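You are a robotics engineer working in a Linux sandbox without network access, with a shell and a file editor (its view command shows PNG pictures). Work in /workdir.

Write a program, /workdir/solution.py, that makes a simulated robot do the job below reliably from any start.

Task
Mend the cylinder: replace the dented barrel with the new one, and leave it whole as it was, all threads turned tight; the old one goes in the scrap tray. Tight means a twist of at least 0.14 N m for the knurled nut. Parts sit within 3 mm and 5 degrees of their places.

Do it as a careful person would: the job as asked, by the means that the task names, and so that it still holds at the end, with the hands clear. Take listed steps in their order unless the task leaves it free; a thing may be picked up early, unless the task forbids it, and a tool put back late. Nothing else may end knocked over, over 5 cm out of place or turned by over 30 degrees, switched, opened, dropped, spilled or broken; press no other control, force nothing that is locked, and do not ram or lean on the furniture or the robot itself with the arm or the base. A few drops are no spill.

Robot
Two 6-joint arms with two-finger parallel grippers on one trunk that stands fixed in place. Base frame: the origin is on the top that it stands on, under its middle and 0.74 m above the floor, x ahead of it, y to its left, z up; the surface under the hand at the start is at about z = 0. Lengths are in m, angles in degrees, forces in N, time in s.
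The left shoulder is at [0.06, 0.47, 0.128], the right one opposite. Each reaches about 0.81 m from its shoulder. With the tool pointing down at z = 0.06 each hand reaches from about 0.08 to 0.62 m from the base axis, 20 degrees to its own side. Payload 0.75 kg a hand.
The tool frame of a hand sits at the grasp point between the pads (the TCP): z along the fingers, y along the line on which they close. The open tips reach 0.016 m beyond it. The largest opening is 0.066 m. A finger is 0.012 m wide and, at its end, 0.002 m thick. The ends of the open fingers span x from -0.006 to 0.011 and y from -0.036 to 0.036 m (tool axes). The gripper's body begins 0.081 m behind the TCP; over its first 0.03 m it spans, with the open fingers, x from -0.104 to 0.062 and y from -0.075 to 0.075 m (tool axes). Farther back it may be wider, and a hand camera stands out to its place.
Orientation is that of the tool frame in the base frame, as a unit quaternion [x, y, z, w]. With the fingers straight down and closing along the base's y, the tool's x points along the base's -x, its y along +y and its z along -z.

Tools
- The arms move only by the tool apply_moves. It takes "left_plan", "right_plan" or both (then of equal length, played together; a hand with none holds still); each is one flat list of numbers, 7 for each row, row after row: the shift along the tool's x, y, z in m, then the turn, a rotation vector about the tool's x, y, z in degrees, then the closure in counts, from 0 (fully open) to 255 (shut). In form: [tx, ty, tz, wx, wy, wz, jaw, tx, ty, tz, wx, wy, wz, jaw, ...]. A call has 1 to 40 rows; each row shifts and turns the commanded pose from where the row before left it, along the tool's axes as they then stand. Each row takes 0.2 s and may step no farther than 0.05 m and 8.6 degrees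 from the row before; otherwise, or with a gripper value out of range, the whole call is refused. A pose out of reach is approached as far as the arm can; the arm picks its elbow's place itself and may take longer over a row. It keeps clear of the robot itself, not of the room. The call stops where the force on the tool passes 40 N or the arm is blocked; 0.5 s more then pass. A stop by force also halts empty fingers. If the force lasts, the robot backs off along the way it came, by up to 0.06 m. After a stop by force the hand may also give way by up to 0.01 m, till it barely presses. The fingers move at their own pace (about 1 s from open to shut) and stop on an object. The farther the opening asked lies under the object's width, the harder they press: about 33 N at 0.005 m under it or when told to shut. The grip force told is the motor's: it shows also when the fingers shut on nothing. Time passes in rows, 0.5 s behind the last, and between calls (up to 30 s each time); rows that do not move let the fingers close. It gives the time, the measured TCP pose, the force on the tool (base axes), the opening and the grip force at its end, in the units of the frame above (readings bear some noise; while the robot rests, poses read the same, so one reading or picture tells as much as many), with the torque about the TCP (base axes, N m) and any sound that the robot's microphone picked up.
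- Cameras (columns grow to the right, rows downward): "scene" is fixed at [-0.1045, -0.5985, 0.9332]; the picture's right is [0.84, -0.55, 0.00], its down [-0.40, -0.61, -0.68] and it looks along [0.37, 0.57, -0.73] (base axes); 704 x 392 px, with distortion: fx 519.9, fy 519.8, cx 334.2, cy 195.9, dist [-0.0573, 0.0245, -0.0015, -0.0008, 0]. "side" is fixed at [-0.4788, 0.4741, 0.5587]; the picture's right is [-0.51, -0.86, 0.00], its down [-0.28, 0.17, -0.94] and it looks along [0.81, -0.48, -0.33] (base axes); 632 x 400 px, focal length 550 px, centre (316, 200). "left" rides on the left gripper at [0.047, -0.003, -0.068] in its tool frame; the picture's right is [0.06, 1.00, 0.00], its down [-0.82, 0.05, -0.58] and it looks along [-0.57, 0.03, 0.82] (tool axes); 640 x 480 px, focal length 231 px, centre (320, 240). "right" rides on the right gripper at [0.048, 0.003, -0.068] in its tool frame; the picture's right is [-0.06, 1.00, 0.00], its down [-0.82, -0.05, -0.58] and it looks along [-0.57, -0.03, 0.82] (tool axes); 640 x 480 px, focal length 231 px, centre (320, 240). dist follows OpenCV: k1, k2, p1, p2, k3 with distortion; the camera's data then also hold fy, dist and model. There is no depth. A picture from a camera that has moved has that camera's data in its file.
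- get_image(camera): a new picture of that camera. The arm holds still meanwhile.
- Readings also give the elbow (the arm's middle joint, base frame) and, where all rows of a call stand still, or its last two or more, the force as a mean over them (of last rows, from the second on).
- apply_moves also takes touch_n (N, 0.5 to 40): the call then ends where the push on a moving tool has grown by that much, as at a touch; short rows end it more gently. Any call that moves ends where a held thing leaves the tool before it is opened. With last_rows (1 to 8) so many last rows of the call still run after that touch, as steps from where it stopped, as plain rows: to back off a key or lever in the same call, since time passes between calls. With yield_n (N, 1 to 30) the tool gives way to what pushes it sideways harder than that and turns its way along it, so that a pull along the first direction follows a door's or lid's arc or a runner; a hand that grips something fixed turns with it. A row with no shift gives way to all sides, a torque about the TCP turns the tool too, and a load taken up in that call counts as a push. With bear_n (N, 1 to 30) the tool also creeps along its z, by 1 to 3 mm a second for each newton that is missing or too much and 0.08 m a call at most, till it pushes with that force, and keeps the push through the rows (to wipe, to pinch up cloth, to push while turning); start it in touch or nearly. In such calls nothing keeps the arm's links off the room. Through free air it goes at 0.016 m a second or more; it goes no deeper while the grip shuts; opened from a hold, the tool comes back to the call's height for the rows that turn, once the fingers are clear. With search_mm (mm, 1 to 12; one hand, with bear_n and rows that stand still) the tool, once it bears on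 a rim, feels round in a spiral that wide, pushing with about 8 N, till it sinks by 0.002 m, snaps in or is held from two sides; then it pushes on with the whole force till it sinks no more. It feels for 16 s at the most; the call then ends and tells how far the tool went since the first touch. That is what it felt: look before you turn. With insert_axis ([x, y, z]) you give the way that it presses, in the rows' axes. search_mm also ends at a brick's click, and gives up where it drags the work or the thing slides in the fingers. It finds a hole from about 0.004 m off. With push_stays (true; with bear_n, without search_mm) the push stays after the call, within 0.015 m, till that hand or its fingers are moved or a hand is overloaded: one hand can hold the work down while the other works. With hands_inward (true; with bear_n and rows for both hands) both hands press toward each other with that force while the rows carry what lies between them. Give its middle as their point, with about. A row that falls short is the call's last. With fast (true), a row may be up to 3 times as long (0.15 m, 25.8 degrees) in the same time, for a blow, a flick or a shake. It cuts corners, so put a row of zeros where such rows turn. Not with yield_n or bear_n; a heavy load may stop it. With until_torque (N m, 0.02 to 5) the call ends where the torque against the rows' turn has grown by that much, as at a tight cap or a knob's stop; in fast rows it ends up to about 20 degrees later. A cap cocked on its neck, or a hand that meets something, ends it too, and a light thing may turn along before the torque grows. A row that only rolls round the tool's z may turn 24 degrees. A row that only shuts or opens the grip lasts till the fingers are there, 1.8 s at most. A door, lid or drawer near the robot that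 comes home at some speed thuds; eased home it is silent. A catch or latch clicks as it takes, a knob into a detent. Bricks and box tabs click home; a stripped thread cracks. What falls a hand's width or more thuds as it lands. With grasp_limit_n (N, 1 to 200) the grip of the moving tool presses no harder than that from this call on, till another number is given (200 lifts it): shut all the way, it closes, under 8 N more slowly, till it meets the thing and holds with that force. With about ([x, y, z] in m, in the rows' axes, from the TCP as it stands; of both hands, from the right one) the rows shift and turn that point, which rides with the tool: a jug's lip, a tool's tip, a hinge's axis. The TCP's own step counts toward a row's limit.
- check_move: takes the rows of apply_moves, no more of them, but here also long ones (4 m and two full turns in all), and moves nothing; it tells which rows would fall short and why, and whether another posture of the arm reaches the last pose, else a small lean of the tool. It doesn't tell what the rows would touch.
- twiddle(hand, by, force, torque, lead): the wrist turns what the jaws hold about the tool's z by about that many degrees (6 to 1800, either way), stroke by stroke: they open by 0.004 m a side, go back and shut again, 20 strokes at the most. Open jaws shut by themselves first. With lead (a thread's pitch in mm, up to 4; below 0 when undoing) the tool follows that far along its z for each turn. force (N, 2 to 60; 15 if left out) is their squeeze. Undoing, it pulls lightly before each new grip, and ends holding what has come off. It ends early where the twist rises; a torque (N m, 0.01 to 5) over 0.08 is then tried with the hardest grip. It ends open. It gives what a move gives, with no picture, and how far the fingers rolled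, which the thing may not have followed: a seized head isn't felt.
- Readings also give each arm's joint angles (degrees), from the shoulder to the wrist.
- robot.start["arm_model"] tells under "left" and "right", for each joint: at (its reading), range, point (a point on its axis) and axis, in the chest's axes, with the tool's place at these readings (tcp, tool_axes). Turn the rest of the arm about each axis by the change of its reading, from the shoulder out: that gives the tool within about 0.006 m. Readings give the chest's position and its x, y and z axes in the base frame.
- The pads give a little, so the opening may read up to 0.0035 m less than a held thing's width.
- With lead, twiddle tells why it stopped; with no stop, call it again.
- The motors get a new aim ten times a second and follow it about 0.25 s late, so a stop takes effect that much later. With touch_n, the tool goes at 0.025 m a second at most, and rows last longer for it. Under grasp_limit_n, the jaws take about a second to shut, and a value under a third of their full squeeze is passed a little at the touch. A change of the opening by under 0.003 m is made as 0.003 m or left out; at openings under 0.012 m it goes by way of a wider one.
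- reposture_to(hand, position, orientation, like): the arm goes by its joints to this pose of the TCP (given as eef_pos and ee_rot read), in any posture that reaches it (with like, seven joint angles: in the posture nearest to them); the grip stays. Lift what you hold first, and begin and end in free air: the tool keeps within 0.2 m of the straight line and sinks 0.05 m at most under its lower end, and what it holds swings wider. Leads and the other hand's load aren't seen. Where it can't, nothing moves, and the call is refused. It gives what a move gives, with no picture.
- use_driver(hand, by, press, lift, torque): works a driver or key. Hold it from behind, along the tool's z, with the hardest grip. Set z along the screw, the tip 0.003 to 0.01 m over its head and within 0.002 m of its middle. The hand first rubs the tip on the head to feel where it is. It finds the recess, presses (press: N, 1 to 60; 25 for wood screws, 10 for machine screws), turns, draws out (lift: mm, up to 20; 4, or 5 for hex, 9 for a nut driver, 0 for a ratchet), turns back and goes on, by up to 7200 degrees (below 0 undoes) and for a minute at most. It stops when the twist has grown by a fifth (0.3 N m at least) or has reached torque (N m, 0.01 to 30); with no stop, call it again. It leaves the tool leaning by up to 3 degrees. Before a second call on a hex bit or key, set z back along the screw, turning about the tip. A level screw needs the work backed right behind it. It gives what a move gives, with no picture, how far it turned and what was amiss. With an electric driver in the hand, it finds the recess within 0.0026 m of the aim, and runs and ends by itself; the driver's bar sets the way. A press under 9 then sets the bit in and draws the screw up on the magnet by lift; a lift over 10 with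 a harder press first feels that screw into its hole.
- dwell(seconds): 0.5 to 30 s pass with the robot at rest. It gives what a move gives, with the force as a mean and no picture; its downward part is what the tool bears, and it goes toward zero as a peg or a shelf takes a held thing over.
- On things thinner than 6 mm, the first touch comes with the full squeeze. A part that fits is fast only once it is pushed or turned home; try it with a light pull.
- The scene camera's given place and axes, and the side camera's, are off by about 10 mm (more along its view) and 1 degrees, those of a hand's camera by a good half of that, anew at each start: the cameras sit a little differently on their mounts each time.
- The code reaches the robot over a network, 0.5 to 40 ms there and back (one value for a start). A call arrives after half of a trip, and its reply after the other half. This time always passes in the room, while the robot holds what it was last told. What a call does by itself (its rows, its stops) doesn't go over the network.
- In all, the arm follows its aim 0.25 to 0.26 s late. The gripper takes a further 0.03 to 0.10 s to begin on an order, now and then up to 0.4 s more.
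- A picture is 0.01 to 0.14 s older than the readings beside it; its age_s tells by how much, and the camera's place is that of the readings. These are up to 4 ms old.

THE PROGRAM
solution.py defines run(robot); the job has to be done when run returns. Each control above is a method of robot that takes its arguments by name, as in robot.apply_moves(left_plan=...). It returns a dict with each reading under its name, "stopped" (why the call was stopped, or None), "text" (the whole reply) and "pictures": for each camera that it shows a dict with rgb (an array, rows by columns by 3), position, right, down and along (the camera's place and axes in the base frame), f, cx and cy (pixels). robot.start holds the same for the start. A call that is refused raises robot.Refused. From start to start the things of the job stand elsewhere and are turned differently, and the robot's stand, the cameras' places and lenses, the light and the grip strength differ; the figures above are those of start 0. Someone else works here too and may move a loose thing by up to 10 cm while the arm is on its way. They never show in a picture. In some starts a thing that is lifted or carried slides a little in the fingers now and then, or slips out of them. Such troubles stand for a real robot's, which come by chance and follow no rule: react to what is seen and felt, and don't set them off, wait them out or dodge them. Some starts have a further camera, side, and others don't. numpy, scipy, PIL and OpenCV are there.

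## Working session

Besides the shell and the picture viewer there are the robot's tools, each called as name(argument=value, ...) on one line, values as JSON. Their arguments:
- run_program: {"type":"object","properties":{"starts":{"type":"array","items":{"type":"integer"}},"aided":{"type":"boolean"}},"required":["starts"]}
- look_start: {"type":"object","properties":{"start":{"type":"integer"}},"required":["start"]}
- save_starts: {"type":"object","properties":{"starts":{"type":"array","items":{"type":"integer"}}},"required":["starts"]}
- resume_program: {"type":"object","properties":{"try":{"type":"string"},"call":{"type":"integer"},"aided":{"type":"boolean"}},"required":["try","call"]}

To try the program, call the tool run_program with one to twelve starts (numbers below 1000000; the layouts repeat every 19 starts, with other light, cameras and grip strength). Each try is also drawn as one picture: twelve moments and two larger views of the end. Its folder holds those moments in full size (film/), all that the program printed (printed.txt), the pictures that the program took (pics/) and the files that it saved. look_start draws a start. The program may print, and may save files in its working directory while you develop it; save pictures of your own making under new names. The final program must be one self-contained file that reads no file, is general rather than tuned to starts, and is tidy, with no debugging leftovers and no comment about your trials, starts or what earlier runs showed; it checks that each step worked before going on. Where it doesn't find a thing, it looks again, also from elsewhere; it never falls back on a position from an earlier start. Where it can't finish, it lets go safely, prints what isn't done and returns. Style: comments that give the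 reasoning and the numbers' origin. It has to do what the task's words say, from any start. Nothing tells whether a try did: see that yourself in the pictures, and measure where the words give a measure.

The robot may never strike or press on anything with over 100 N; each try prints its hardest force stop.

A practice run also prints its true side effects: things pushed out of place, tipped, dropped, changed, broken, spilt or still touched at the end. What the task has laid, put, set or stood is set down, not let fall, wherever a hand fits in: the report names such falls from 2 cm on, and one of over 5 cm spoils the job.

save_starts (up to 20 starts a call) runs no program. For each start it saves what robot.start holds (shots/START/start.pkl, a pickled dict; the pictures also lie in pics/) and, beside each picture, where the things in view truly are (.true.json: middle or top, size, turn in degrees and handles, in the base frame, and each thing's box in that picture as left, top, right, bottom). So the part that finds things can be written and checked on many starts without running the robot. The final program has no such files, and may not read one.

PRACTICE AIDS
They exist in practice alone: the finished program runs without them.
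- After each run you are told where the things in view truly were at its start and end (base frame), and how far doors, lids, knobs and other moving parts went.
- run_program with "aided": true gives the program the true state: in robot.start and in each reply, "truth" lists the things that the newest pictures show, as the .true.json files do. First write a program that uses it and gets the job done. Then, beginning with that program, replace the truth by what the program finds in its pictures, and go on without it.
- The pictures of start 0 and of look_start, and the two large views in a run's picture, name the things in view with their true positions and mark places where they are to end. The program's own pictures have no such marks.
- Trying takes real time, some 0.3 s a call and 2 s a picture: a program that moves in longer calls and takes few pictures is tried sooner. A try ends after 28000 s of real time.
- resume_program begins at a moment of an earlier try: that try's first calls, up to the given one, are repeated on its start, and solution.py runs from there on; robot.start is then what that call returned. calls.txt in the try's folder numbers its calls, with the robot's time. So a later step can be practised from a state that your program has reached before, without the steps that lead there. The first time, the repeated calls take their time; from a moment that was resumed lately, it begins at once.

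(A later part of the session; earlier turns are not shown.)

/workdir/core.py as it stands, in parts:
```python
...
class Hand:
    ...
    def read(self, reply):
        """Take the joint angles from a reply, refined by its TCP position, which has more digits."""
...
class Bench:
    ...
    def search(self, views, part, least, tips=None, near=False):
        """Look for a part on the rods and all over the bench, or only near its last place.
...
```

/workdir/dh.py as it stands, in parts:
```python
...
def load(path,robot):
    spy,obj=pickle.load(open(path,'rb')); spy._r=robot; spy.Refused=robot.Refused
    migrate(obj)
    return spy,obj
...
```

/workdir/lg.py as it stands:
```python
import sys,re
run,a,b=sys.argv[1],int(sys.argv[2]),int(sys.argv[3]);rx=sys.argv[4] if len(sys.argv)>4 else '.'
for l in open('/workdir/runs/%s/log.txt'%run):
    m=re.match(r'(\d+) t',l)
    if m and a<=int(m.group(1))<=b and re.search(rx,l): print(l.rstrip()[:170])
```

run_program(starts=[57,77,59,72,74,60,63,64,69,70,71,75], aided=true)

```text
start 57: the program ran to its end; ended at 1576 s after 1004 calls; force stops 0; side effects: none; picture: runs/038_start57/film.png
truly, at the start (base frame, m): new barrel middle [0.325, 0.144, 0.035], turned -49.0 degrees; end cover middle [0.235, 0.075, 0.149], turned -90.0 degrees; knurled nut middle [0.212, 0.098, 0.17], turned -90.0 degrees; knurled nut middle [0.258, 0.098, 0.17], turned -90.0 degrees; knurled nut middle [0.212, 0.052, 0.17], turned -90.0 degrees; knurled nut middle [0.258, 0.052, 0.17], turned -90.0 degrees; dented barrel middle [0.235, 0.075, 0.105], turned -90.0 degrees; scrap tray top [0.319, -0.163, 0.004], turned -79.0 degrees; leaflet middle [0.512, 0.198, 0.133], turned -83.0 degrees; blue parts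 tray middle [0.255, 0.395, 0.008], turned -90.0 degrees; scrap tray middle [0.319, -0.163, 0.018], turned -79.0 degrees
truly, at the end (base frame, m): new barrel middle [0.235, 0.075, 0.105], turned -136.0 degrees; end cover middle [0.235, 0.074, 0.148], turned -90.0 degrees; knurled nut middle [0.212, 0.098, 0.17], turned 23.0 degrees; knurled nut middle [0.258, 0.098, 0.17], turned 21.0 degrees; knurled nut middle [0.212, 0.052, 0.17], turned 51.0 degrees; knurled nut middle [0.258, 0.052, 0.17], turned 14.0 degrees; dented barrel middle [0.321, -0.163, 0.039], turned -172.0 degrees; scrap tray top [0.319, -0.163, 0.004], turned -79.0 degrees; scrap tray middle [0.319, -0.163, 0.018], turned -79.0 degrees; leaflet middle [0.512, 0.198, 0.133], turned -83.0 degrees; blue parts tray middle [0.256, 0.395, 0.008], turned -90.0 degrees
77 the nut 1 has slipped out of the fingers; looking again
223 the nut 3 has slipped out of the fingers; looking again
584 the nut 2 has slipped out of the fingers; looking again

start 77: the program ran to its end; ended at 3086 s after 2124 calls; force stops 0; side effects: none; picture: runs/038_start77/film.png
truly, at the start (base frame, m): new barrel middle [0.35, 0.018, 0.035], turned 38.0 degrees; end cover middle [0.235, 0.125, 0.149], turned -90.0 degrees; knurled nut middle [0.212, 0.148, 0.17], turned -90.0 degrees; knurled nut middle [0.258, 0.148, 0.17], turned -90.0 degrees; knurled nut middle [0.212, 0.102, 0.17], turned -90.0 degrees; knurled nut middle [0.258, 0.102, 0.17], turned -90.0 degrees; dented barrel middle [0.235, 0.125, 0.105], turned -90.0 degrees; scrap tray top [0.182, -0.144, 0.004], turned -91.0 degrees; leaflet middle [0.578, 0.113, 0.133], turned -74.0 degrees; blue parts tray middle [0.255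, 0.445, 0.008], turned -90.0 degrees
truly, at the end (base frame, m): new barrel middle [0.235, 0.125, 0.105], turned 5.0 degrees; end cover middle [0.235, 0.124, 0.148], turned -90.0 degrees; knurled nut middle [0.244, 0.301, 0.01], turned 152.0 degrees; knurled nut middle [0.258, 0.148, 0.17], turned 20.0 degrees; knurled nut middle [0.212, 0.102, 0.17], turned -164.0 degrees; knurled nut middle [0.145, 0.237, 0.01], turned 57.0 degrees; dented barrel middle [0.184, -0.145, 0.039], turned -16.0 degrees; scrap tray top [0.182, -0.144, 0.004], turned -91.0 degrees; blue parts tray middle [0.256, 0.443, 0.008], turned -91.0 degrees; leaflet middle [0.578, 0.113, 0.133], turned -74.0 degrees; scrap tray middle [0.182, -0.144, 0.018], turned -91.0 degrees
307 the fingers touched something on their way to the dented barrel; looking again
448 the nut 1 has slipped out of the fingers; looking again
638 the nut 2 has slipped out of the fingers; looking again
810 the nut 3 has slipped out of the fingers; looking again
995 the nut 3 does not stay where it is put; looking again
1180 the nut 3 does not stay where it is put; looking again
1374 the nut 3 does not stay where it is put; looking again
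1557 the nut 3 does not stay where it is put; looking again
1743 the nut 3 does not stay where it is put; looking again
1936 the nut 3 does not stay where it is put; looking again
2124 the nut 3 does not stay where it is put; looking again
FAIL 2124 Trouble('gave up on the nut 3') ['    r=f(s,*a,**k)', '  File "/workdir/core.py", line 1915, in persist']

start 59: the program ran to its end; ended at 1582 s after 991 calls; force stops 0; side effects: none; picture: runs/038_start59/film.png
truly, at the start (base frame, m): new barrel middle [0.234, 0.165, 0.035], turned 92.0 degrees; end cover middle [0.235, 0.025, 0.149], turned -90.0 degrees; knurled nut middle [0.212, 0.048, 0.17], turned -90.0 degrees; knurled nut middle [0.258, 0.048, 0.17], turned -90.0 degrees; knurled nut middle [0.212, 0.002, 0.17], turned -90.0 degrees; knurled nut middle [0.258, 0.002, 0.17], turned -90.0 degrees; dented barrel middle [0.235, 0.025, 0.105], turned -90.0 degrees; scrap tray top [0.236, -0.212, 0.004], turned -100.0 degrees; scrap tray middle [0.236, -0.212, 0.018], turned -100.0 degrees; blue parts tray middle [0.255, 0.345, 0.008], turned -90.0 degrees; leaflet middle [0.577, 0.093, 0.133], turned -74.0 degrees
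truly, at the end (base frame, m): new barrel middle [0.235, 0.025, 0.105], turned 53.0 degrees; end cover middle [0.235, 0.025, 0.148], turned -90.0 degrees; knurled nut middle [0.212, 0.048, 0.17], turned 20.0 degrees; knurled nut middle [0.258, 0.048, 0.17], turned 21.0 degrees; knurled nut middle [0.212, 0.002, 0.17], turned 24.0 degrees; knurled nut middle [0.258, 0.002, 0.17], turned 21.0 degrees; dented barrel middle [0.236, -0.213, 0.039], turned -124.0 degrees; scrap tray top [0.236, -0.212, 0.004], turned -100.0 degrees; scrap tray middle [0.236, -0.212, 0.018], turned -100.0 degrees; leaflet middle [0.577, 0.093, 0.133], turned -74.0 degrees; blue parts tray middle [0.255, 0.345, 0.008], turned -90.0 degrees
388 the end cover has slipped out of the fingers; looking again
453 the nut 1 has slipped out of the fingers; looking again
559 the nut 2 has slipped out of the fingers; looking again

start 72: the program ran to its end; ended at 311 s after 147 calls; force stops 0; side effects: cyl nut3 is still touched; picture: runs/038_start72/film.png
truly, at the start (base frame, m): new barrel middle [0.299, -0.003, 0.035], turned -100.0 degrees; end cover middle [0.165, 0.075, 0.149], turned 90.0 degrees; knurled nut middle [0.188, 0.052, 0.17], turned 90.0 degrees; knurled nut middle [0.142, 0.052, 0.17], turned 90.0 degrees; knurled nut middle [0.188, 0.098, 0.17], turned 90.0 degrees; knurled nut middle [0.142, 0.098, 0.17], turned 90.0 degrees; dented barrel middle [0.165, 0.075, 0.105], turned 90.0 degrees; scrap tray top [0.265, 0.226, 0.004], turned 126.0 degrees; scrap tray middle [0.265, 0.226, 0.018], turned 126.0 degrees; blue parts tray middle [0.145, -0.245, 0.008], turned 90.0 degrees
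truly, at the end (base frame, m): new barrel middle [0.299, -0.003, 0.035], turned -100.0 degrees; end cover middle [0.165, 0.075, 0.149], turned 91.0 degrees; knurled nut middle [0.188, 0.052, 0.17], turned 90.0 degrees; knurled nut middle [0.115, 0.285, 0.01], turned -29.0 degrees; knurled nut middle [0.189, 0.098, 0.197], turned -96.0 degrees; knurled nut middle [0.142, 0.098, 0.17], turned 90.0 degrees; dented barrel middle [0.165, 0.075, 0.105], turned 91.0 degrees; scrap tray top [0.265, 0.226, 0.004], turned 126.0 degrees; scrap tray middle [0.265, 0.226, 0.018], turned 126.0 degrees; leaflet middle [-0.181, 0.11, 0.133], turned 89.0 degrees; blue parts tray middle [0.145, -0.245, 0.008], turned 90.0 degrees
118 the nut 2 has slipped out of the fingers; looking again
147 the nut 2 does not go to one side; looking again
147 the nut 2 does not go to one side; looking again
147 the nut 2 does not go to one side; looking again
147 the nut 2 does not go to one side; looking again
147 the nut 2 does not go to one side; looking again
147 the nut 2 does not go to one side; looking again
147 the nut 2 does not go to one side; looking again
FAIL 147 Trouble('gave up on the nut 2') ['    r=f(s,*a,**k)', '  File "/workdir/core.py", line 1915, in persist']

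start 74: the program ran to its end; ended at 1753 s after 1064 calls; force stops 0; side effects: none; picture: runs/038_start74/film.png
truly, at the start (base frame, m): new barrel middle [0.222, 0.113, 0.035], turned 136.0 degrees; end cover middle [0.185, -0.025, 0.149], turned -90.0 degrees; knurled nut middle [0.162, -0.002, 0.17], turned -90.0 degrees; knurled nut middle [0.208, -0.002, 0.17], turned -90.0 degrees; knurled nut middle [0.162, -0.048, 0.17], turned -90.0 degrees; knurled nut middle [0.208, -0.048, 0.17], turned -90.0 degrees; dented barrel middle [0.185, -0.025, 0.105], turned -90.0 degrees; scrap tray top [0.185, -0.199, 0.004], turned -102.0 degrees; scrap tray middle [0.185, -0.199, 0.018], turned -102.0 degrees; leaflet middle [0.464, 0.043, 0.133], turned -108.0 degrees; blue parts tray middle [0.205, 0.295, 0.008], turned -90.0 degrees
truly, at the end (base frame, m): new barrel middle [0.185, -0.025, 0.105], turned 88.0 degrees; end cover middle [0.185, -0.025, 0.148], turned -90.0 degrees; knurled nut middle [0.162, -0.002, 0.17], turned 1.0 degrees; knurled nut middle [0.208, -0.002, 0.17], turned 11.0 degrees; knurled nut middle [0.162, -0.048, 0.17], turned 114.0 degrees; knurled nut middle [0.208, -0.048, 0.17], turned 34.0 degrees; dented barrel middle [0.187, -0.2, 0.039], turned -113.0 degrees; scrap tray top [0.185, -0.199, 0.004], turned -102.0 degrees; scrap tray middle [0.185, -0.199, 0.018], turned -102.0 degrees; leaflet middle [0.487, 0.034, 0.133], turned -102.0 degrees; blue parts tray middle [0.205, 0.296, 0.008], turned -90.0 degrees
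329 the new barrel has slipped out of the fingers; looking again
512 the nut 1 has slipped out of the fingers; looking again
531 the right arm fell short; looking again
706 the nut 3 is not where it was; looking again

start 60: the program ran to its end; ended at 1707 s after 1060 calls; force stops 0; side effects: none; picture: runs/038_start60/film.png
truly, at the start (base frame, m): new barrel middle [0.149, 0.111, 0.035], turned -29.0 degrees; end cover middle [0.235, 0.125, 0.149], turned -90.0 degrees; knurled nut middle [0.212, 0.148, 0.17], turned -90.0 degrees; knurled nut middle [0.258, 0.148, 0.17], turned -90.0 degrees; knurled nut middle [0.212, 0.102, 0.17], turned -90.0 degrees; knurled nut middle [0.258, 0.102, 0.17], turned -90.0 degrees; dented barrel middle [0.235, 0.125, 0.105], turned -90.0 degrees; scrap tray top [0.237, -0.172, 0.004], turned -123.0 degrees; blue parts tray middle [0.255, 0.445, 0.008], turned -90.0 degrees; leaflet middle [0.524, 0.049, 0.133], turned -82.0 degrees; scrap tray middle [0.237, -0.172, 0.018], turned -123.0 degrees
truly, at the end (base frame, m): new barrel middle [0.235, 0.125, 0.105], turned 28.0 degrees; end cover middle [0.235, 0.125, 0.148], turned -90.0 degrees; knurled nut middle [0.212, 0.148, 0.17], turned -7.0 degrees; knurled nut middle [0.258, 0.148, 0.17], turned 2.0 degrees; knurled nut middle [0.212, 0.102, 0.17], turned -145.0 degrees; knurled nut middle [0.258, 0.102, 0.17], turned 30.0 degrees; dented barrel middle [0.237, -0.173, 0.039], turned -6.0 degrees; scrap tray top [0.237, -0.172, 0.004], turned -123.0 degrees; leaflet middle [0.524, 0.049, 0.133], turned -82.0 degrees; scrap tray middle [0.237, -0.172, 0.018], turned -123.0 degrees; blue parts tray middle [0.255, 0.445, 0.008],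 turned -90.0 degrees
442 the nut 1 has slipped out of the fingers; looking again
628 the nut 2 has slipped out of the fingers; looking again

start 63: the program ran to its end; ended at 1494 s after 945 calls; force stops 0; side effects: none; picture: runs/038_start63/film.png
truly, at the start (base frame, m): new barrel middle [0.045, 0.178, 0.035], turned -60.0 degrees; end cover middle [0.235, 0.125, 0.149], turned -90.0 degrees; knurled nut middle [0.212, 0.148, 0.17], turned -90.0 degrees; knurled nut middle [0.258, 0.148, 0.17], turned -90.0 degrees; knurled nut middle [0.212, 0.102, 0.17], turned -90.0 degrees; knurled nut middle [0.258, 0.102, 0.17], turned -90.0 degrees; dented barrel middle [0.235, 0.125, 0.105], turned -90.0 degrees; scrap tray top [0.174, -0.162, 0.004], turned -94.0 degrees; blue parts tray middle [0.255, 0.445, 0.008], turned -90.0 degrees; leaflet middle [0.503, 0.181, 0.133], turned -107.0 degrees
truly, at the end (base frame, m): new barrel middle [0.235, 0.125, 0.105], turned -56.0 degrees; end cover middle [0.235, 0.125, 0.148], turned -90.0 degrees; knurled nut middle [0.212, 0.148, 0.17], turned 5.0 degrees; knurled nut middle [0.258, 0.148, 0.17], turned 36.0 degrees; knurled nut middle [0.212, 0.102, 0.17], turned 32.0 degrees; knurled nut middle [0.258, 0.102, 0.17], turned 32.0 degrees; dented barrel middle [0.171, -0.163, 0.039], turned -100.0 degrees; scrap tray top [0.174, -0.162, 0.004], turned -94.0 degrees; leaflet middle [0.503, 0.181, 0.133], turned -107.0 degrees; scrap tray middle [0.174, -0.162, 0.018], turned -94.0 degrees; blue parts tray middle [0.255, 0.445, 0.008], turned -90.0 degrees
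344 the new barrel has slipped out of the fingers; looking again

start 64: the program ran to its end; ended at 1571 s after 1000 calls; force stops 0; side effects: none; picture: runs/038_start64/film.png
truly, at the start (base frame, m): new barrel middle [0.133, 0.096, 0.035], turned 112.0 degrees; end cover middle [0.235, 0.025, 0.149], turned -90.0 degrees; knurled nut middle [0.212, 0.048, 0.17], turned -90.0 degrees; knurled nut middle [0.258, 0.048, 0.17], turned -90.0 degrees; knurled nut middle [0.212, 0.002, 0.17], turned -90.0 degrees; knurled nut middle [0.258, 0.002, 0.17], turned -90.0 degrees; dented barrel middle [0.235, 0.025, 0.105], turned -90.0 degrees; scrap tray top [0.25, -0.25, 0.004], turned -77.0 degrees; scrap tray middle [0.25, -0.25, 0.018], turned -77.0 degrees; blue parts tray middle [0.255, 0.345, 0.008], turned -90.0 degrees; leaflet middle [0.595, 0.106, 0.133], turned -99.0 degrees
truly, at the end (base frame, m): new barrel middle [0.235, 0.025, 0.105], turned -173.0 degrees; end cover middle [0.235, 0.024, 0.148], turned -90.0 degrees; knurled nut middle [0.212, 0.048, 0.17], turned 12.0 degrees; knurled nut middle [0.258, 0.048, 0.17], turned 12.0 degrees; knurled nut middle [0.212, 0.002, 0.17], turned 6.0 degrees; knurled nut middle [0.258, 0.002, 0.17], turned 39.0 degrees; dented barrel middle [0.252, -0.248, 0.039], turned -131.0 degrees; scrap tray top [0.25, -0.25, 0.004], turned -77.0 degrees; scrap tray middle [0.25, -0.25, 0.018], turned -77.0 degrees; leaflet middle [0.595, 0.106, 0.133], turned -99.0 degrees; blue parts tray middle [0.256, 0.345, 0.008], turned -90.0 degrees
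372 the new barrel has slipped out of the fingers; looking again

start 69: the program ran to its end; ended at 1692 s after 1075 calls; force stops 0; side effects: none; picture: runs/038_start69/film.png
truly, at the start (base frame, m): new barrel middle [0.333, 0.11, 0.035], turned -66.0 degrees; end cover middle [0.235, 0.125, 0.149], turned -90.0 degrees; knurled nut middle [0.212, 0.148, 0.17], turned -90.0 degrees; knurled nut middle [0.258, 0.148, 0.17], turned -90.0 degrees; knurled nut middle [0.212, 0.102, 0.17], turned -90.0 degrees; knurled nut middle [0.258, 0.102, 0.17], turned -90.0 degrees; dented barrel middle [0.235, 0.125, 0.105], turned -90.0 degrees; scrap tray top [0.225, -0.17, 0.004], turned -97.0 degrees; blue parts tray middle [0.255, 0.445, 0.008], turned -90.0 degrees; leaflet middle [0.552, 0.024, 0.133], turned -80.0 degrees; scrap tray middle [0.225, -0.17, 0.018], turned -97.0 degrees
truly, at the end (base frame, m): new barrel middle [0.235, 0.125, 0.105], turned -123.0 degrees; end cover middle [0.235, 0.125, 0.148], turned -90.0 degrees; knurled nut middle [0.212, 0.148, 0.17], turned 4.0 degrees; knurled nut middle [0.258, 0.148, 0.17], turned 49.0 degrees; knurled nut middle [0.212, 0.102, 0.17], turned 27.0 degrees; knurled nut middle [0.258, 0.102, 0.17], turned 48.0 degrees; dented barrel middle [0.217, -0.177, 0.039], turned 109.0 degrees; scrap tray top [0.219, -0.175, 0.004], turned -95.0 degrees; leaflet middle [0.553, 0.024, 0.133], turned -81.0 degrees; scrap tray middle [0.219, -0.175, 0.018], turned -95.0 degrees; blue parts tray middle [0.255, 0.445, 0.008], turned -90.0 degrees
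321 stopped in row 13 (left hand): the held thing left the tool; the commanded pose is now the measured one; looking again
723 the nut 3 has slipped out of the fingers; looking again
823 the nut 4 has slipped out of the fingers; looking again

start 70: the program ran to its end; ended at 3122 s after 2254 calls; force stops 0; side effects: none; picture: runs/038_start70/film.png
truly, at the start (base frame, m): new barrel middle [0.089, 0.168, 0.035], turned 77.0 degrees; end cover middle [0.235, 0.075, 0.149], turned -90.0 degrees; knurled nut middle [0.212, 0.098, 0.17], turned -90.0 degrees; knurled nut middle [0.258, 0.098, 0.17], turned -90.0 degrees; knurled nut middle [0.212, 0.052, 0.17], turned -90.0 degrees; knurled nut middle [0.258, 0.052, 0.17], turned -90.0 degrees; dented barrel middle [0.235, 0.075, 0.105], turned -90.0 degrees; scrap tray top [0.136, -0.129, 0.004], turned -90.0 degrees; leaflet middle [0.516, 0.134, 0.133], turned -89.0 degrees; blue parts tray middle [0.255, 0.395, 0.008], turned -90.0 degrees
truly, at the end (base frame, m): 
310 the new barrel is not where it was; looking again
330 the new barrel is not where it was; looking again
695 the nut 4 has slipped out of the fingers; looking again
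879 the nut 4 does not stay where it is put; looking again
1064 the nut 4 does not stay where it is put; looking again
1254 the nut 4 does not stay where it is put; looking again
1435 the nut 4 does not stay where it is put; looking again
1628 the nut 4 does not stay where it is put; looking again
1862 the nut 4 does not stay where it is put; looking again
2254 the nut 4 does not stay where it is put; looking again
FAIL 2254 Trouble('gave up on the nut 4') ['    r=f(s,*a,**k)', '  File "/workdir/core.py", line 1915, in persist']

start 71: the program ran to its end; ended at 1516 s after 954 calls; force stops 0; side effects: none; picture: runs/038_start71/film.png
truly, at the start (base frame, m): new barrel middle [0.097, 0.154, 0.035], turned -128.0 degrees; end cover middle [0.235, 0.125, 0.149], turned -90.0 degrees; knurled nut middle [0.212, 0.148, 0.17], turned -90.0 degrees; knurled nut middle [0.258, 0.148, 0.17], turned -90.0 degrees; knurled nut middle [0.212, 0.102, 0.17], turned -90.0 degrees; knurled nut middle [0.258, 0.102, 0.17], turned -90.0 degrees; dented barrel middle [0.235, 0.125, 0.105], turned -90.0 degrees; scrap tray top [0.163, -0.111, 0.004], turned -89.0 degrees; blue parts tray middle [0.255, 0.445, 0.008], turned -90.0 degrees; leaflet middle [0.505, 0.07, 0.133], turned -88.0 degrees
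truly, at the end (base frame, m): new barrel middle [0.235, 0.125, 0.105], turned -74.0 degrees; end cover middle [0.235, 0.125, 0.148], turned -90.0 degrees; knurled nut middle [0.212, 0.148, 0.17], turned 31.0 degrees; knurled nut middle [0.258, 0.148, 0.17], turned 39.0 degrees; knurled nut middle [0.212, 0.102, 0.17], turned 16.0 degrees; knurled nut middle [0.258, 0.102, 0.17], turned 29.0 degrees; dented barrel middle [0.16, -0.113, 0.039], turned -113.0 degrees; scrap tray top [0.163, -0.111, 0.004], turned -89.0 degrees; leaflet middle [0.505, 0.07, 0.133], turned -88.0 degrees; scrap tray middle [0.163, -0.111, 0.018], turned -89.0 degrees; blue parts tray middle [0.255, 0.445, 0.008], turned -90.0 degrees
343 the new barrel has slipped out of the fingers; looking again

start 75: the program ran to its end; ended at 1698 s after 1039 calls; force stops 0; side effects: none; picture: runs/038_start75/film.png
truly, at the start (base frame, m): new barrel middle [0.154, 0.081, 0.035], turned 99.0 degrees; end cover middle [0.235, 0.125, 0.149], turned -90.0 degrees; knurled nut middle [0.212, 0.148, 0.17], turned -90.0 degrees; knurled nut middle [0.258, 0.148, 0.17], turned -90.0 degrees; knurled nut middle [0.212, 0.102, 0.17], turned -90.0 degrees; knurled nut middle [0.258, 0.102, 0.17], turned -90.0 degrees; dented barrel middle [0.235, 0.125, 0.105], turned -90.0 degrees; scrap tray top [0.139, -0.108, 0.004], turned -92.0 degrees; leaflet middle [0.485, 0.219, 0.133], turned -78.0 degrees; blue parts tray middle [0.255, 0.445, 0.008], turned -90.0 degrees
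truly, at the end (base frame, m): new barrel middle [0.235, 0.125, 0.105], turned 35.0 degrees; end cover middle [0.235, 0.125, 0.148], turned -90.0 degrees; knurled nut middle [0.212, 0.148, 0.17], turned 35.0 degrees; knurled nut middle [0.258, 0.148, 0.17], turned 41.0 degrees; knurled nut middle [0.212, 0.102, 0.17], turned -81.0 degrees; knurled nut middle [0.258, 0.102, 0.17], turned -45.0 degrees; dented barrel middle [0.141, -0.111, 0.039], turned -125.0 degrees; scrap tray top [0.139, -0.108, 0.004], turned -92.0 degrees; leaflet middle [0.485, 0.219, 0.133], turned -78.0 degrees; scrap tray middle [0.139, -0.108, 0.018], turned -92.0 degrees; blue parts tray middle [0.255, 0.445, 0.008], turned -90.0 degrees
319 the new barrel is not where it was; looking again
423 stopped in row 6 (left hand): the held thing left the tool; the commanded pose is now the measured one; looking again
484 the nut 1 has slipped out of the fingers; looking again
767 the nut 4 is not where it was; looking again
```

```bash
cd /workdir; grep -h "VERIFY" runs/038_start*/log.txt | cut -d' ' -f4- | head -40
```

```text
nut 1 idle 0.033 0.12/1 0.04/4
nut 2 idle 0.025 0.27/2 0.34/4
nut 3 idle 0.017 0.19/0 0.16/0 0.09/0 0.08/0 0.18/1 0.28/1 0.32/1 0.34/2 0.34/2 0.31/3 0.27/3 0.13/4
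nut 4 idle 0.001 0.35/1 0.32/1 0.31/2 0.24/2 0.22/2 0.22/3 0.15/3 0.13/3 0.13/3 0.17/3 0.26/3 0.32/4
nut 1 idle -0.002 0.16/0 0.24/0 0.31/0 0.37/1 0.31/1 0.32/1 0.25/2 0.22/2 0.16/2 0.13/2 0.11/2 0.14/2 0.22/2 0.31/2 0.31/2 0.32/3
nut 2 idle -0.005 0.28/2 0.28/2 0.24/3 0.22/3 0.17/3 0.13/4
nut 3 idle 0.009 0.21/0 0.18/1 0.12/1 0.12/1 -0.03/1 0.21/1 0.29/1 0.30/2 0.34/3 0.34/3 0.36/4
nut 4 idle 0.020 0.23/0 0.24/0 0.19/0 0.12/0 0.08/0 0.13/1 0.20/1 0.30/1 0.35/2 0.35/2 0.25/3 0.26/3 0.22/4
nut 1 idle 0.017 0.10/0 0.18/0 0.27/1 0.39/1 0.38/1 0.38/2 0.33/2 0.27/3 0.13/3 0.26/3 0.24/3 0.27/3 0.22/3 0.22/4
nut 2 idle 0.025 0.19/0 0.16/0 0.14/1 0.12/1 0.13/1 0.18/1 0.27/1 0.24/3 0.30/4
nut 3 idle 0.015 0.29/0 0.25/0 0.18/1 0.16/1 0.13/1 0.06/1 0.18/1 0.25/1 0.30/2 0.33/2 0.34/3 0.31/3 0.26/3 0.15/4
nut 4 idle 0.034 0.23/0 0.20/0 0.18/1 0.09/1 0.18/1 0.23/1 0.21/1 0.32/2 0.29/2 0.35/3 0.28/3 0.05/4
nut 1 idle -0.003 0.19/0 0.14/0 0.18/0 0.23/0 0.28/1 0.36/1 0.36/2 0.30/2 0.30/2 0.28/3 0.18/3 0.15/3 0.12/3 0.17/3 0.25/3 0.33/3
nut 2 idle 0.015 0.11/3 0.07/5
nut 3 idle 0.028 0.16/0 0.11/0 0.14/0 0.21/0 0.29/0 0.32/1 0.29/1 0.30/2 0.26/2 0.22/2 0.18/2 0.15/3 0.14/3 0.21/3 0.28/3 0.34/3
nut 4 idle 0.013 0.18/0 0.17/0 0.17/0 0.12/0 0.18/0 0.26/1 0.31/1 0.32/3 0.33/4
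nut 1 idle 0.016 0.42/1 0.31/1 0.30/1 0.23/2 0.21/2 0.17/2 0.15/2 0.12/2 0.16/2 0.25/2 0.34/3 0.33/3 0.29/3 0.26/4
nut 2 idle 0.008 0.26/1 0.31/3 0.32/5
nut 3 idle 0.010 0.29/0 0.32/1 0.27/1 0.24/1 0.16/2 0.13/2 0.11/2 0.12/2 0.15/2 0.26/2 0.38/3 0.38/3 0.38/4
nut 4 idle 0.016 0.23/0 0.33/0 0.33/2 0.38/3 0.31/3 0.24/3 0.09/4
nut 1 idle 0.015 0.26/1 0.23/1 0.19/1 0.16/1 0.11/1 0.20/1 0.36/1 0.36/1 0.35/2 0.37/2 0.34/3 0.19/3 0.16/3 0.20/3 0.22/3 0.12/3
nut 2 idle 0.042 0.09/2 0.06/5
nut 3 idle 0.018 0.19/0 0.15/1 0.10/1 0.18/1 0.27/1 0.33/1 0.32/2 0.32/2 0.33/3 0.23/3 0.22/3 0.20/3 0.15/3 0.14/3 0.20/3 0.30/4
nut 4 idle 0.035 0.08/1 0.08/4
nut 1 idle 0.004 0.33/1 0.29/1 0.25/1 0.25/2 0.22/2 0.22/2 0.13/2 0.12/2 0.18/2 0.28/2 0.28/2 0.31/3 0.29/3 0.29/3 0.25/3 0.22/3
nut 2 idle 0.013 0.12/1 0.07/1 0.12/1 0.20/1 0.26/3 0.27/5
nut 3 idle 0.009 0.21/1 0.13/1 0.09/1 0.16/1 0.27/1 0.35/1 0.32/2 0.29/2 0.30/3 0.25/3 0.23/3 0.21/3 0.13/3 0.11/3 0.18/4
nut 4 idle 0.029 0.26/0 0.23/0 0.16/1 0.10/1 0.11/1 0.16/1 0.28/1 0.30/2 0.32/2 0.30/3 0.29/3 0.21/4
nut 1 idle 0.016 0.17/0 0.13/0 0.08/0 0.22/0 0.22/0 0.35/0 0.34/1 0.36/1 0.32/2 0.29/2 0.18/2 0.19/2 0.24/2 0.25/3 0.28/3 0.26/3
nut 2 idle 0.023 0.25/2 0.25/4
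nut 3 idle 0.029 0.14/0 0.23/1 0.28/1 0.33/1 0.28/2 0.25/2 0.22/3 0.19/3 0.19/3 0.14/3 0.10/3 0.13/3 0.21/3 0.26/4
nut 4 idle 0.012 0.34/1 0.33/2 0.25/2 0.24/3 0.25/3 0.17/3 0.17/3 0.13/3 0.06/3 0.22/4
nut 1 idle 0.025 0.19/0 0.26/0 0.29/1 0.33/1 0.33/2 0.32/2 0.26/2 0.14/2 0.16/3 0.26/3 0.21/3 0.32/3 0.23/4
nut 2 idle 0.001 0.11/0 0.12/0 0.19/0 0.17/1 0.25/3 0.28/5
nut 3 idle 0.024 0.12/0 0.12/0 0.11/0 0.23/1 0.30/1 0.37/1 0.31/2 0.31/2 0.32/3 0.21/3 0.20/3 0.19/3 0.25/4
nut 4 idle 0.006 0.17/0 0.24/0 0.33/1 0.32/1 0.25/2 0.26/2 0.25/2 0.19/3 0.14/3 0.14/3 0.11/3 0.15/3 0.24/3 0.34/3 0.30/4
```

```bash
cd /workdir && python3 lg.py 038_start77 805 960 | grep -v "locate\|stroke" | cut -c1-170 | head -60; echo ....; python3 lg.py 038_start72 110 150 | grep -v "locate\|stroke" | cut -c1-170 | head -24
```

```text
806 t1392  DROP nut 3 (0.146 0.306 0.0863 -63)
810 t1395 SAY the nut 3 has slipped out of the fingers; looking again
810 t1395  RECOVER 0.0
812 t1398  SURVEY
823 t1424  surveyed ['(0.172 -0.135 0.0000 89)', '(0.239 0.453 0.0000 -89)'] (0.222 0.133 0.0000 0) (-0.008 0.009 0.0000 0)
823 t1424   search nut 3  0.84 (0.185 0.329 -0.0018 0) best raw 0.84
826 t1432   search nut 3 near 0.91 (0.184 0.331 0.0196 axis -138 TIP 179) best raw 0.91
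826 t1432  TAKE nut 3 left turn 75 tilt 180  (0.184 0.331 0.0196 axis -138 TIP 180)
828 t1440    confirm nut 3 True 0.84 [-0.3 -0.1 0.5|0.0 0.0 -0.0] False (0.184 0.331 0.0190 axis -129 TIP 180)
830 t1442    confirm nut 3 True 0.85 [0.1 0.1 -0.6|-0.0 0.0 -0.0] False (0.184 0.331 0.0196 axis 157 TIP 180)
835 t1447   felt 0.0 4 off [-0.  -1.4 -0.3]
839 t1452    hold 0.93 [-0.3 0.0 -1.1|-0.0 -0.5 0.0] 0.0205
839 t1452  taken 0.0205 33.2
839 t1452  PUT nut 3 onto the cylinder via
841 t1454    hold 0.98 [0.0 -0.0 -0.0|-0.0 -0.1 -0.0] 0.0205
843 t1457    hold 0.93 [-0.0 0.0 0.1|-0.0 0.0 0.0] 0.0205
851 t1465   felt 1.8 7 off [0.5 0.9 1.9]
854 t1468    confirm nut 3 True 0.91 [0.2 -0.4 0.5|-0.0 0.0 0.0] False (0.151 0.310 0.0201 axis 179 TIP 179)
854 t1468  TAKE nut 3 left turn 75 tilt 180  (0.151 0.310 0.0201 axis 179 TIP 179)
857 t1476    confirm nut 3 True 0.96 [-0.1 0.0 0.2|0.0 -0.0 -0.0] False (0.151 0.310 0.0199 axis -120 TIP 179)
859 t1478    confirm nut 3 True 0.90 [-0.1 0.0 0.1|-0.0 -0.0 0.0] False (0.151 0.310 0.0198 axis -67 TIP 179)
865 t1484   felt 0.0 4 off [-0.2  0.6 -0.7]
868 t1488    hold 0.97 [-0.6 -0.0 -1.4|-0.1 -0.2 -0.0] 0.0205
868 t1488  taken 0.0205 33.3
868 t1488  PUT nut 3 onto the cylinder via
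870 t1489    hold 0.96 [0.1 -0.0 -0.2|-0.1 -0.1 -0.0] 0.0205
872 t1492    hold 0.96 [-0.0 -0.0 0.1|-0.1 -0.0 -0.0] 0.0205
880 t1500   felt 1.5 8 off [ 0.2 -0.6  1.6]
883 t1502    confirm nut 3 True 0.89 [-0.1 -0.4 0.4|-0.0 0.0 0.0] False (0.151 0.308 0.0197 axis -159 TIP 179)
883 t1502  TAKE nut 3 left turn 81 tilt 180  (0.151 0.308 0.0197 axis -159 TIP 179)
886 t1510    confirm nut 3 True 0.97 [-0.1 0.1 0.2|0.0 -0.0 0.0] False (0.151 0.308 0.0196 axis -83 TIP 180)
888 t1512    confirm nut 3 True 0.91 [-0.0 -0.1 -0.3|-0.0 0.0 0.0] False (0.151 0.308 0.0198 axis 151 TIP 180)
892 t1517   felt 0.0 4 off [-0.9 -0.7  0. ]
897 t1522    hold 0.98 [1.0 0.0 -0.1|0.1 -0.4 0.0] 0.0205
897 t1522  taken 0.0205 32.9
897 t1522  PUT nut 3 onto the cylinder via
899 t1524    hold 0.97 [0.0 0.0 -0.0|0.1 0.1 0.0] 0.0205
901 t1527    hold 0.95 [-0.0 0.0 0.1|0.0 -0.1 0.0] 0.0205
910 t1535   felt 1.6 8 off [-0.5 -0.2  1.9]
913 t1538    confirm nut 3 True 0.92 [0.1 -0.1 0.8|-0.0 -0.0 0.0] False (0.149 0.310 0.0196 axis -130 TIP 180)
913 t1538  TAKE nut 3 left turn 81 tilt 180  (0.149 0.310 0.0196 axis -130 TIP 180)
916 t1546    confirm nut 3 True 0.95 [0.1 0.0 0.1|-0.0 -0.0 0.0] False (0.149 0.310 0.0196 axis -78 TIP 179)
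918 t1548    confirm nut 3 True 0.88 [-0.1 0.0 -0.3|0.0 0.0 0.0] False (0.149 0.310 0.0199 axis -110 TIP 179)
922 t1553   felt 0.0 4 off [-0.2  0.5 -0.5]
925 t1556    hold 0.97 [-0.5 0.1 -0.9|0.0 -0.5 0.0] 0.0205
925 t1556  taken 0.0205 33.1
925 t1556  PUT nut 3 onto the cylinder via
927 t1557    hold 0.97 [0.0 -0.0 -0.1|0.0 -0.0 -0.0] 0.0205
929 t1560    hold 0.96 [0.1 -0.0 -0.1|0.0 -0.0 0.0] 0.0205
936 t1567   felt 1.6 7 off [-0.3 -1.   1.6]
939 t1570    confirm nut 3 True 0.92 [0.3 0.3 0.1|-0.0 0.0 -0.0] False (0.150 0.309 0.0201 axis -179 TIP 180)
939 t1570  TAKE nut 3 left turn 84 tilt 180  (0.150 0.309 0.0201 axis -179 TIP 180)
942 t1578    confirm nut 3 True 0.91 [0.2 -0.5 0.2|0.0 -0.0 -0.0] False (0.150 0.308 0.0199 axis -135 TIP 180)
944 t1580    confirm nut 3 True 0.90 [-0.1 0.1 0.2|-0.0 0.0 -0.0] False (0.150 0.308 0.0198 axis -158 TIP 179)
948 t1585   felt 0.0 4 off [ 0.7 -0.3 -0.7]
952 t1589    hold 0.96 [0.3 0.0 -1.0|-0.1 -0.1 0.0] 0.0205
952 t1589  taken 0.0205 32.9
952 t1589  PUT nut 3 onto the cylinder via
954 t1590    hold 0.98 [0.1 -0.0 -0.2|-0.1 -0.1 -0.0] 0.0205
956 t1593    hold 0.94 [-0.0 0.0 0.0|-0.1 0.0 0.0] 0.0205
....
113 t258   felt 0.0 4 off [ 0.1 -0.2  0.7]
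114 t260  DROP nut 2 (0.197 0.101 0.1853 -70)
118 t263 SAY the nut 2 has slipped out of the fingers; looking again
118 t263  RECOVER 0.0
120 t266  SURVEY
130 t289  surveyed ['(0.275 0.227 0.0000 -55)', '(0.144 -0.240 0.0000 88)'] (0.174 0.078 0.0000 -1) (0.005 0.006 0.0000 0)
130 t289   search nut 2  0.87 (0.198 0.102 0.1676 -1) best raw 0.87
133 t295   search nut 2 near 0.91 (0.197 0.101 0.1659 -1) best raw 0.91
133 t295  TAKE nut 2 left turn 291 tilt 0  (0.197 0.100 0.1659 -1)
135 t299    confirm nut 2 True 0.94 [0.0 0.0 -0.5|0.0 0.0 0.0] True rise 5.5
140 t304   felt 0.0 5 off [-0.1  0.3 -1.3]
145 t310   felt 0.0 4 off [-0.   0.5  0.4]
147 t311    hold 0.97 [-0.4 0.1 -2.6|-0.0 -0.4 -0.0] 0.0206
147 t311  taken 0.0206 33.3
147 t311  PUT nut 2 to one side
147 t311 SAY the nut 2 does not go to one side; looking again
147 t311  RECOVER 0.0206
147 t311  PUT nut 2 to one side
147 t311 SAY the nut 2 does not go to one side; looking again
147 t311  RECOVER 0.0206
147 t311  PUT nut 2 to one side
147 t311 SAY the nut 2 does not go to one side; looking again
147 t311  RECOVER 0.0206
147 t311  PUT nut 2 to one side
```

```bash
cd /workdir && cat > t24.py <<'E'
import pickle,sys,re,glob,numpy as np
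for run in sys.argv[1:]:
    L=pickle.load(open(f'runs/{run}/calls.pkl','rb'))
    lines=open(f'runs/{run}/log.txt').read().split('\n')
    tr=[(n,r['truth']) for n,k,a,r in L if r.get('truth')]
    c=np.array([t for t in tr[0][1] if t['name']=='end cover'][0]['centre']) if any(t['name']=='end cover' for t in tr[0][1]) else None
    if c is None: c=np.array([t for n,T in tr for t in T if t['name']=='end cover'][0]['centre'])
    C=[(-23,-23),(23,23),(-23,23),(23,-23)]
    def nut(k,n,after=True):
        for m,T in (tr if after else tr[::-1]):
            if (m>=n if after else m<=n):
                for t in T:
                    if t['name']=='knurled nut' and np.hypot(*(np.array(t['centre'])-c)[:2]-np.array(C[k])*1e-3)<.004 and t['centre'][2]>.16: return t['yaw'],t['centre'][2]
    print(run)
    k=None;info={}
    for l in lines:
        m=re.match(r'(\d+) t\d+ STEP (\d+) nut (\d) onto',l)
        if m: k=int(m[3])-1;info[k]={}
        if k is None: continue
        n=int(l.split()[0]) if l[:1].isdigit() else 0
        if ' threaded True' in l: info[k]['placed']=nut(k,n+2)
        if ' tighten ' in l: info[k].setdefault('t',[]).append(l.split('tighten')[1].replace('0.','.'));info[k]['end']=nut(k,n)
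        if 'MENDED' in l:
            for j in info: info[j]['fin']=nut(j,n,False)
        m=re.search(r'VERIFY nut (\d) idle \S+ (.*)',l)
        if m: info[int(m[1])-1]['v']=m[2].replace('0.','.')[:42]
    for j,d in info.items(): print('  ',j+1,d.get('placed'),d.get('end'),d.get('fin'),d.get('v'),'|',*d.get('t',[]))
E
python3 t24.py 038_start57 038_start59 038_start60 038_start63 038_start64 038_start69 038_start71 038_start74 038_start75 | cut -c1-230
```

```text
038_start57
   1 (116.0, 0.176) (55.0, 0.17) (55.0, 0.17) .12/1 .04/4 |  True [-.    .05  .1   .15  .13  .18  .24  .05] .0204 31.7
   2 (78.0, 0.176) (25.0, 0.17) (25.0, 0.17) .27/2 .34/4 |  True [ .   -.02  .01  .09  .04  .07  .11  .11  .17  .15  .15  .13  .06  .08  .05  .09  .12  .22  .23  .09] .0204 31.8
   3 (82.0, 0.176) (27.0, 0.17) (27.0, 0.17) .19/0 .16/0 .09/0 .08/0 .18/1 .28/1 .32/1  |  True [.1  .1  .07 .02 .08 .1  .16 .26 .25 .02] .0204 32.2
   4 (78.0, 0.176) (18.0, 0.17) (18.0, 0.17) .35/1 .32/1 .31/2 .24/2 .22/2 .22/3 .15/3  |  True [.1  .09 .14 .17 .19 .16 .15 .11 .05 .02 .1  .18 .21 .26 .05] .0204 31.6
038_start59
   1 (89.0, 0.176) (26.0, 0.17) (27.0, 0.17) .16/0 .24/0 .31/0 .37/1 .31/1 .32/1 .25/2  |  True [.09 .05 .12 .13 .17 .15 .16 .19 .24 .03] .0204 33.0
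   2 (76.0, 0.176) (24.0, 0.17) (24.0, 0.17) .28/2 .28/2 .24/3 .22/3 .17/3 .13/4 |  True [-.03 -.02  .01 -.01 -.01  .    .01  .01  .04  .04  .06  .1   .07  .11  .1   .07  .05  .    .01  .15  .14  .16  .22  .23  .07] .0204 32.9
   3 (79.0, 0.176) (24.0, 0.17) (24.0, 0.17) .21/0 .18/1 .12/1 .12/1 -.03/1 .21/1 .29/1 |  True [ .13  .08  .12 -.04  .07  .1   .16  .13  .18  .22  .23  .1 ] .0204 32.6
   4 (85.0, 0.176) (25.0, 0.17) (25.0, 0.17) .23/0 .24/0 .19/0 .12/0 .08/0 .13/1 .20/1  |  True [.13 .12 .1  .05 .05 .04 .03 .11 .2  .19 .23 .09] .0204 33.2
038_start60
   1 (-82.0, 0.176) (-145.0, 0.17) (-142.0, 0.17) .10/0 .18/0 .27/1 .39/1 .38/1 .38/2 .33/2  |  True [.06 .11 .14 .13 .22 .17 .24 .06] .0203 33.4
   2 (61.0, 0.176) (7.0, 0.17) (7.0, 0.17) .19/0 .16/0 .14/1 .12/1 .13/1 .18/1 .27/1  |  True [-.11  .01 -.02  .01 -.   -.02 -.01 -.   -.02 -.01  .01 -.   -.01  .04  .01  .04  .08  .07  .07  .14  .13  .13  .18  .24  .23  .1 ] .020
   3 (53.0, 0.176) (-3.0, 0.17) (-3.0, 0.17) .29/0 .25/0 .18/1 .16/1 .13/1 .06/1 .18/1  |  True [ .05  .02  .05 -.    .01  .07  .12  .18  .21  .22  .06] .0203 33.1
   4 (93.0, 0.176) (34.0, 0.17) (34.0, 0.17) .23/0 .20/0 .18/1 .09/1 .18/1 .23/1 .21/1  |  True [.08 .05 .03 .05 .07 .06 .12 .21 .21 .26 .05] .0203 33.0
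038_start63
   1 (93.0, 0.176) (34.0, 0.17) (35.0, 0.17) .19/0 .14/0 .18/0 .23/0 .28/1 .36/1 .36/2  |  True [.05 .08 .1  .13 .17 .22 .24 .05] .0202 33.0
   2 (96.0, 0.176) (41.0, 0.17) (41.0, 0.17) .11/3 .07/5 |  True [-.01  .05 -.02  .04  .04  .06  .05  .06  .12  .1   .12  .18  .15  .18  .2   .25  .04] .0202 33.0
   3 (66.0, 0.176) (8.0, 0.17) (8.0, 0.17) .16/0 .11/0 .14/0 .21/0 .29/0 .32/1 .29/1  |  True [.02 .1  .15 .12 .17 .22 .27 .02] .0202 32.6
   4 (93.0, 0.176) (36.0, 0.17) (36.0, 0.17) .18/0 .17/0 .17/0 .12/0 .18/0 .26/1 .31/1  |  True [ .11  .07  .08 -.01  .08  .16  .14  .2   .22  .06] .0204 32.9
038_start64
   1 (69.0, 0.176) (9.0, 0.17) (10.0, 0.17) .42/1 .31/1 .30/1 .23/2 .21/2 .17/2 .15/2  |  True [.04 .09 .14 .13 .16 .1  .16 .09 .02 .01 .08 .11 .22 .26 .06] .0205 32.8
   2 (87.0, 0.176) (17.0, 0.17) (17.0, 0.17) .26/1 .31/3 .32/5 |  True [ .02  .01 -.02  .01  .01  .05  .02  .04  .    .    .    .12  .12  .16  .18  .21  .21  .05] .0202 33.1
   3 (71.0, 0.176) (16.0, 0.17) (16.0, 0.17) .29/0 .32/1 .27/1 .24/1 .16/2 .13/2 .11/2  |  True [-.    .12  .18  .17  .1   .05  .09  .03  .08  .21  .21  .22  .04] .0202 32.7
   4 (103.0, 0.176) (43.0, 0.17) (43.0, 0.17) .23/0 .33/0 .33/2 .38/3 .31/3 .24/3 .09/4 |  True [.11 .1  .12 .18 .21 .25 .02] .0205 32.5
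038_start69
   1 (94.0, 0.176) (29.0, 0.17) (30.0, 0.17) .26/1 .23/1 .19/1 .16/1 .11/1 .20/1 .36/1  |  True [.03 .06 .14 .12 .17 .11 .16 .17 .21 .22 .05] .0204 33.6
   2 (108.0, 0.176) (54.0, 0.17) (54.0, 0.17) .09/2 .06/5 |  True [-.02 -.03 -.04 -.02  .    .    .   -.04  .03  .    .02  .07  .04  .05  .05  .07  .06  .1   .12  .15  .14  .2   .19  .23  .06] .0203 32.5
   3 (64.0, 0.176) (8.0, 0.17) (8.0, 0.17) .19/0 .15/1 .10/1 .18/1 .27/1 .33/1 .32/2  |  True [.1  .07 .06 .09 .11 .13 .19 .23 .24 .04] .0205 33.4
   4 (110.0, 0.176) (52.0, 0.17) (52.0, 0.17) .08/1 .08/4 |  True [.04 .15 .2  .26 .02] .0205 33.0
038_start71
   1 (81.0, 0.176) (18.0, 0.17) (19.0, 0.17) .33/1 .29/1 .25/1 .25/2 .22/2 .22/2 .13/2  |  True [ .03  .1   .08  .02 -.01  .03  .11  .11  .19  .2   .22  .13] .0203 33.0
   2 (95.0, 0.176) (44.0, 0.17) (44.0, 0.17) .12/1 .07/1 .12/1 .20/1 .26/3 .27/5 |  True [ .   -.01  .   -.02  .05  .01  .05  .04  .04  .05  .05  .02  .08  .06  .1   .06  .09  .13  .16  .19  .21  .02] .0203 32.8
   3 (90.0, 0.176) (35.0, 0.17) (35.0, 0.17) .21/1 .13/1 .09/1 .16/1 .27/1 .35/1 .32/2  |  True [.03 .08 .1  .01 .2  .14 .27 .04] .0203 33.1
   4 (92.0, 0.176) (33.0, 0.17) (33.0, 0.17) .26/0 .23/0 .16/1 .10/1 .11/1 .16/1 .28/1  |  True [.15 .15 .1  .07 .03 .06 .08 .14 .18 .2  .28 .13] .0203 32.6
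038_start74
   1 (177.0, 0.176) (116.0, 0.17) (117.0, 0.17) .17/0 .13/0 .08/0 .22/0 .22/0 .35/0 .34/1  |  True [.06 .11 .13 .13 .14 .18 .2  .21 .04] .0203 32.7
   2 (82.0, 0.176) (15.0, 0.17) (15.0, 0.17) .25/2 .25/4 |  True [-.   -.03 -.04 -.06 -.02  .03 -.03  .01  .01  .04 -.02  .01  .    .01 -.01  .04  .08  .05  .03  .11  .13  .14  .19  .21  .2   .07] .0203 33.0
   3 (58.0, 0.176) (5.0, 0.17) (5.0, 0.17) .14/0 .23/1 .28/1 .33/1 .28/2 .25/2 .22/3  |  True [.05 .16 .14 .22 .24 .04] .0206 33.4
   4 (97.0, 0.176) (38.0, 0.17) (38.0, 0.17) .34/1 .33/2 .25/2 .24/3 .25/3 .17/3 .17/3  |  True [ .06  .1   .17  .13  .11  .1   .06 -.08  .09  .17  .19  .23  .05] .0203 32.9
038_start75
   1 (-18.0, 0.176) (-78.0, 0.17) (-77.0, 0.17) .19/0 .26/0 .29/1 .33/1 .33/2 .32/2 .26/2  |  True [.09 .12 .13 .15 .2  .21 .02] .0204 33.0
   2 (97.0, 0.176) (46.0, 0.17) (46.0, 0.17) .11/0 .12/0 .19/0 .17/1 .25/3 .28/5 |  True [-.02  .02  .    .01 -.02 -.   -.02  .01  .03  .06  .06  .05  .07  .11  .11  .19  .17  .22  .04] .0202 32.6
   3 (94.0, 0.176) (39.0, 0.17) (39.0, 0.17) .12/0 .12/0 .11/0 .23/1 .30/1 .37/1 .31/2  |  True [.03 .08 .07 .14 .2  .19 .3  .02] .0203 33.8
   4 (20.0, 0.176) (-41.0, 0.17) (-41.0, 0.17) .17/0 .24/0 .33/1 .32/1 .25/2 .26/2 .25/2  |  True [.04 .11 .13 .21 .27 .03] .0204 33.1
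```

```bash
cd /workdir && cat > t25.py <<'E'
import pickle,sys,re,numpy as np
from scipy.spatial.transform import Rotation as R
run,k,a,b=sys.argv[1],int(sys.argv[2])-1,int(sys.argv[3]),int(sys.argv[4])
L=pickle.load(open(f'runs/{run}/calls.pkl','rb'))
c=np.array([t for n,_,_,r in L for t in r.get('truth') or [] if t['name']=='end cover'][0]['centre'])
C=[(-23,-23),(23,23),(-23,23),(23,-23)]
side='left'
for n,kind,arg,r in L:
    for s in('left','right'):
        if s+'_plan' in arg: side=s
    if a<=n<=b:
        y=[(t['yaw'],t['centre']) for t in r.get('truth') or [] if t['name']=='knurled nut' and np.hypot(*(np.array(t['centre'])-c)[:2]-np.array(C[k])*1e-3)<.004]
        if side+'_moment' in r and kind!='get_image':
            z=R.from_quat(r[side+'_ee_rot']).as_matrix()[:,2];p=np.array(arg.get(side+'_plan',[0]*7)).reshape(-1,7)
            print(n,'t%.1f'%r['t'],kind[:5],'roll cmd %.1f jaw %d'%(p[:,5].sum(),p[-1,6]),'q6 %.1f'%r[side+'_joint angles'][-1],'tq %.2f'%(-z@r[side+'_moment']),'gap',r[side+'_finger_gap'],'F',r[side+'_force'],r[side+'_eef_pos'],y)
        else: print(n,kind,y)
E
grep -n "VERIFY\|MENDED" runs/038_start69/log.txt | cut -c1-60
```

```text
407:921 t1564 MENDED
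411:970 t1602 VERIFY nut 1 idle 0.015 0.26/1 0.23/1 0.19/1 0
417:994 t1626 VERIFY nut 2 idle 0.042 0.09/2 0.06/5
423:1048 t1665 VERIFY nut 3 idle 0.018 0.19/0 0.15/1 0.10/1 
429:1072 t1689 VERIFY nut 4 idle 0.035 0.08/1 0.08/4
```

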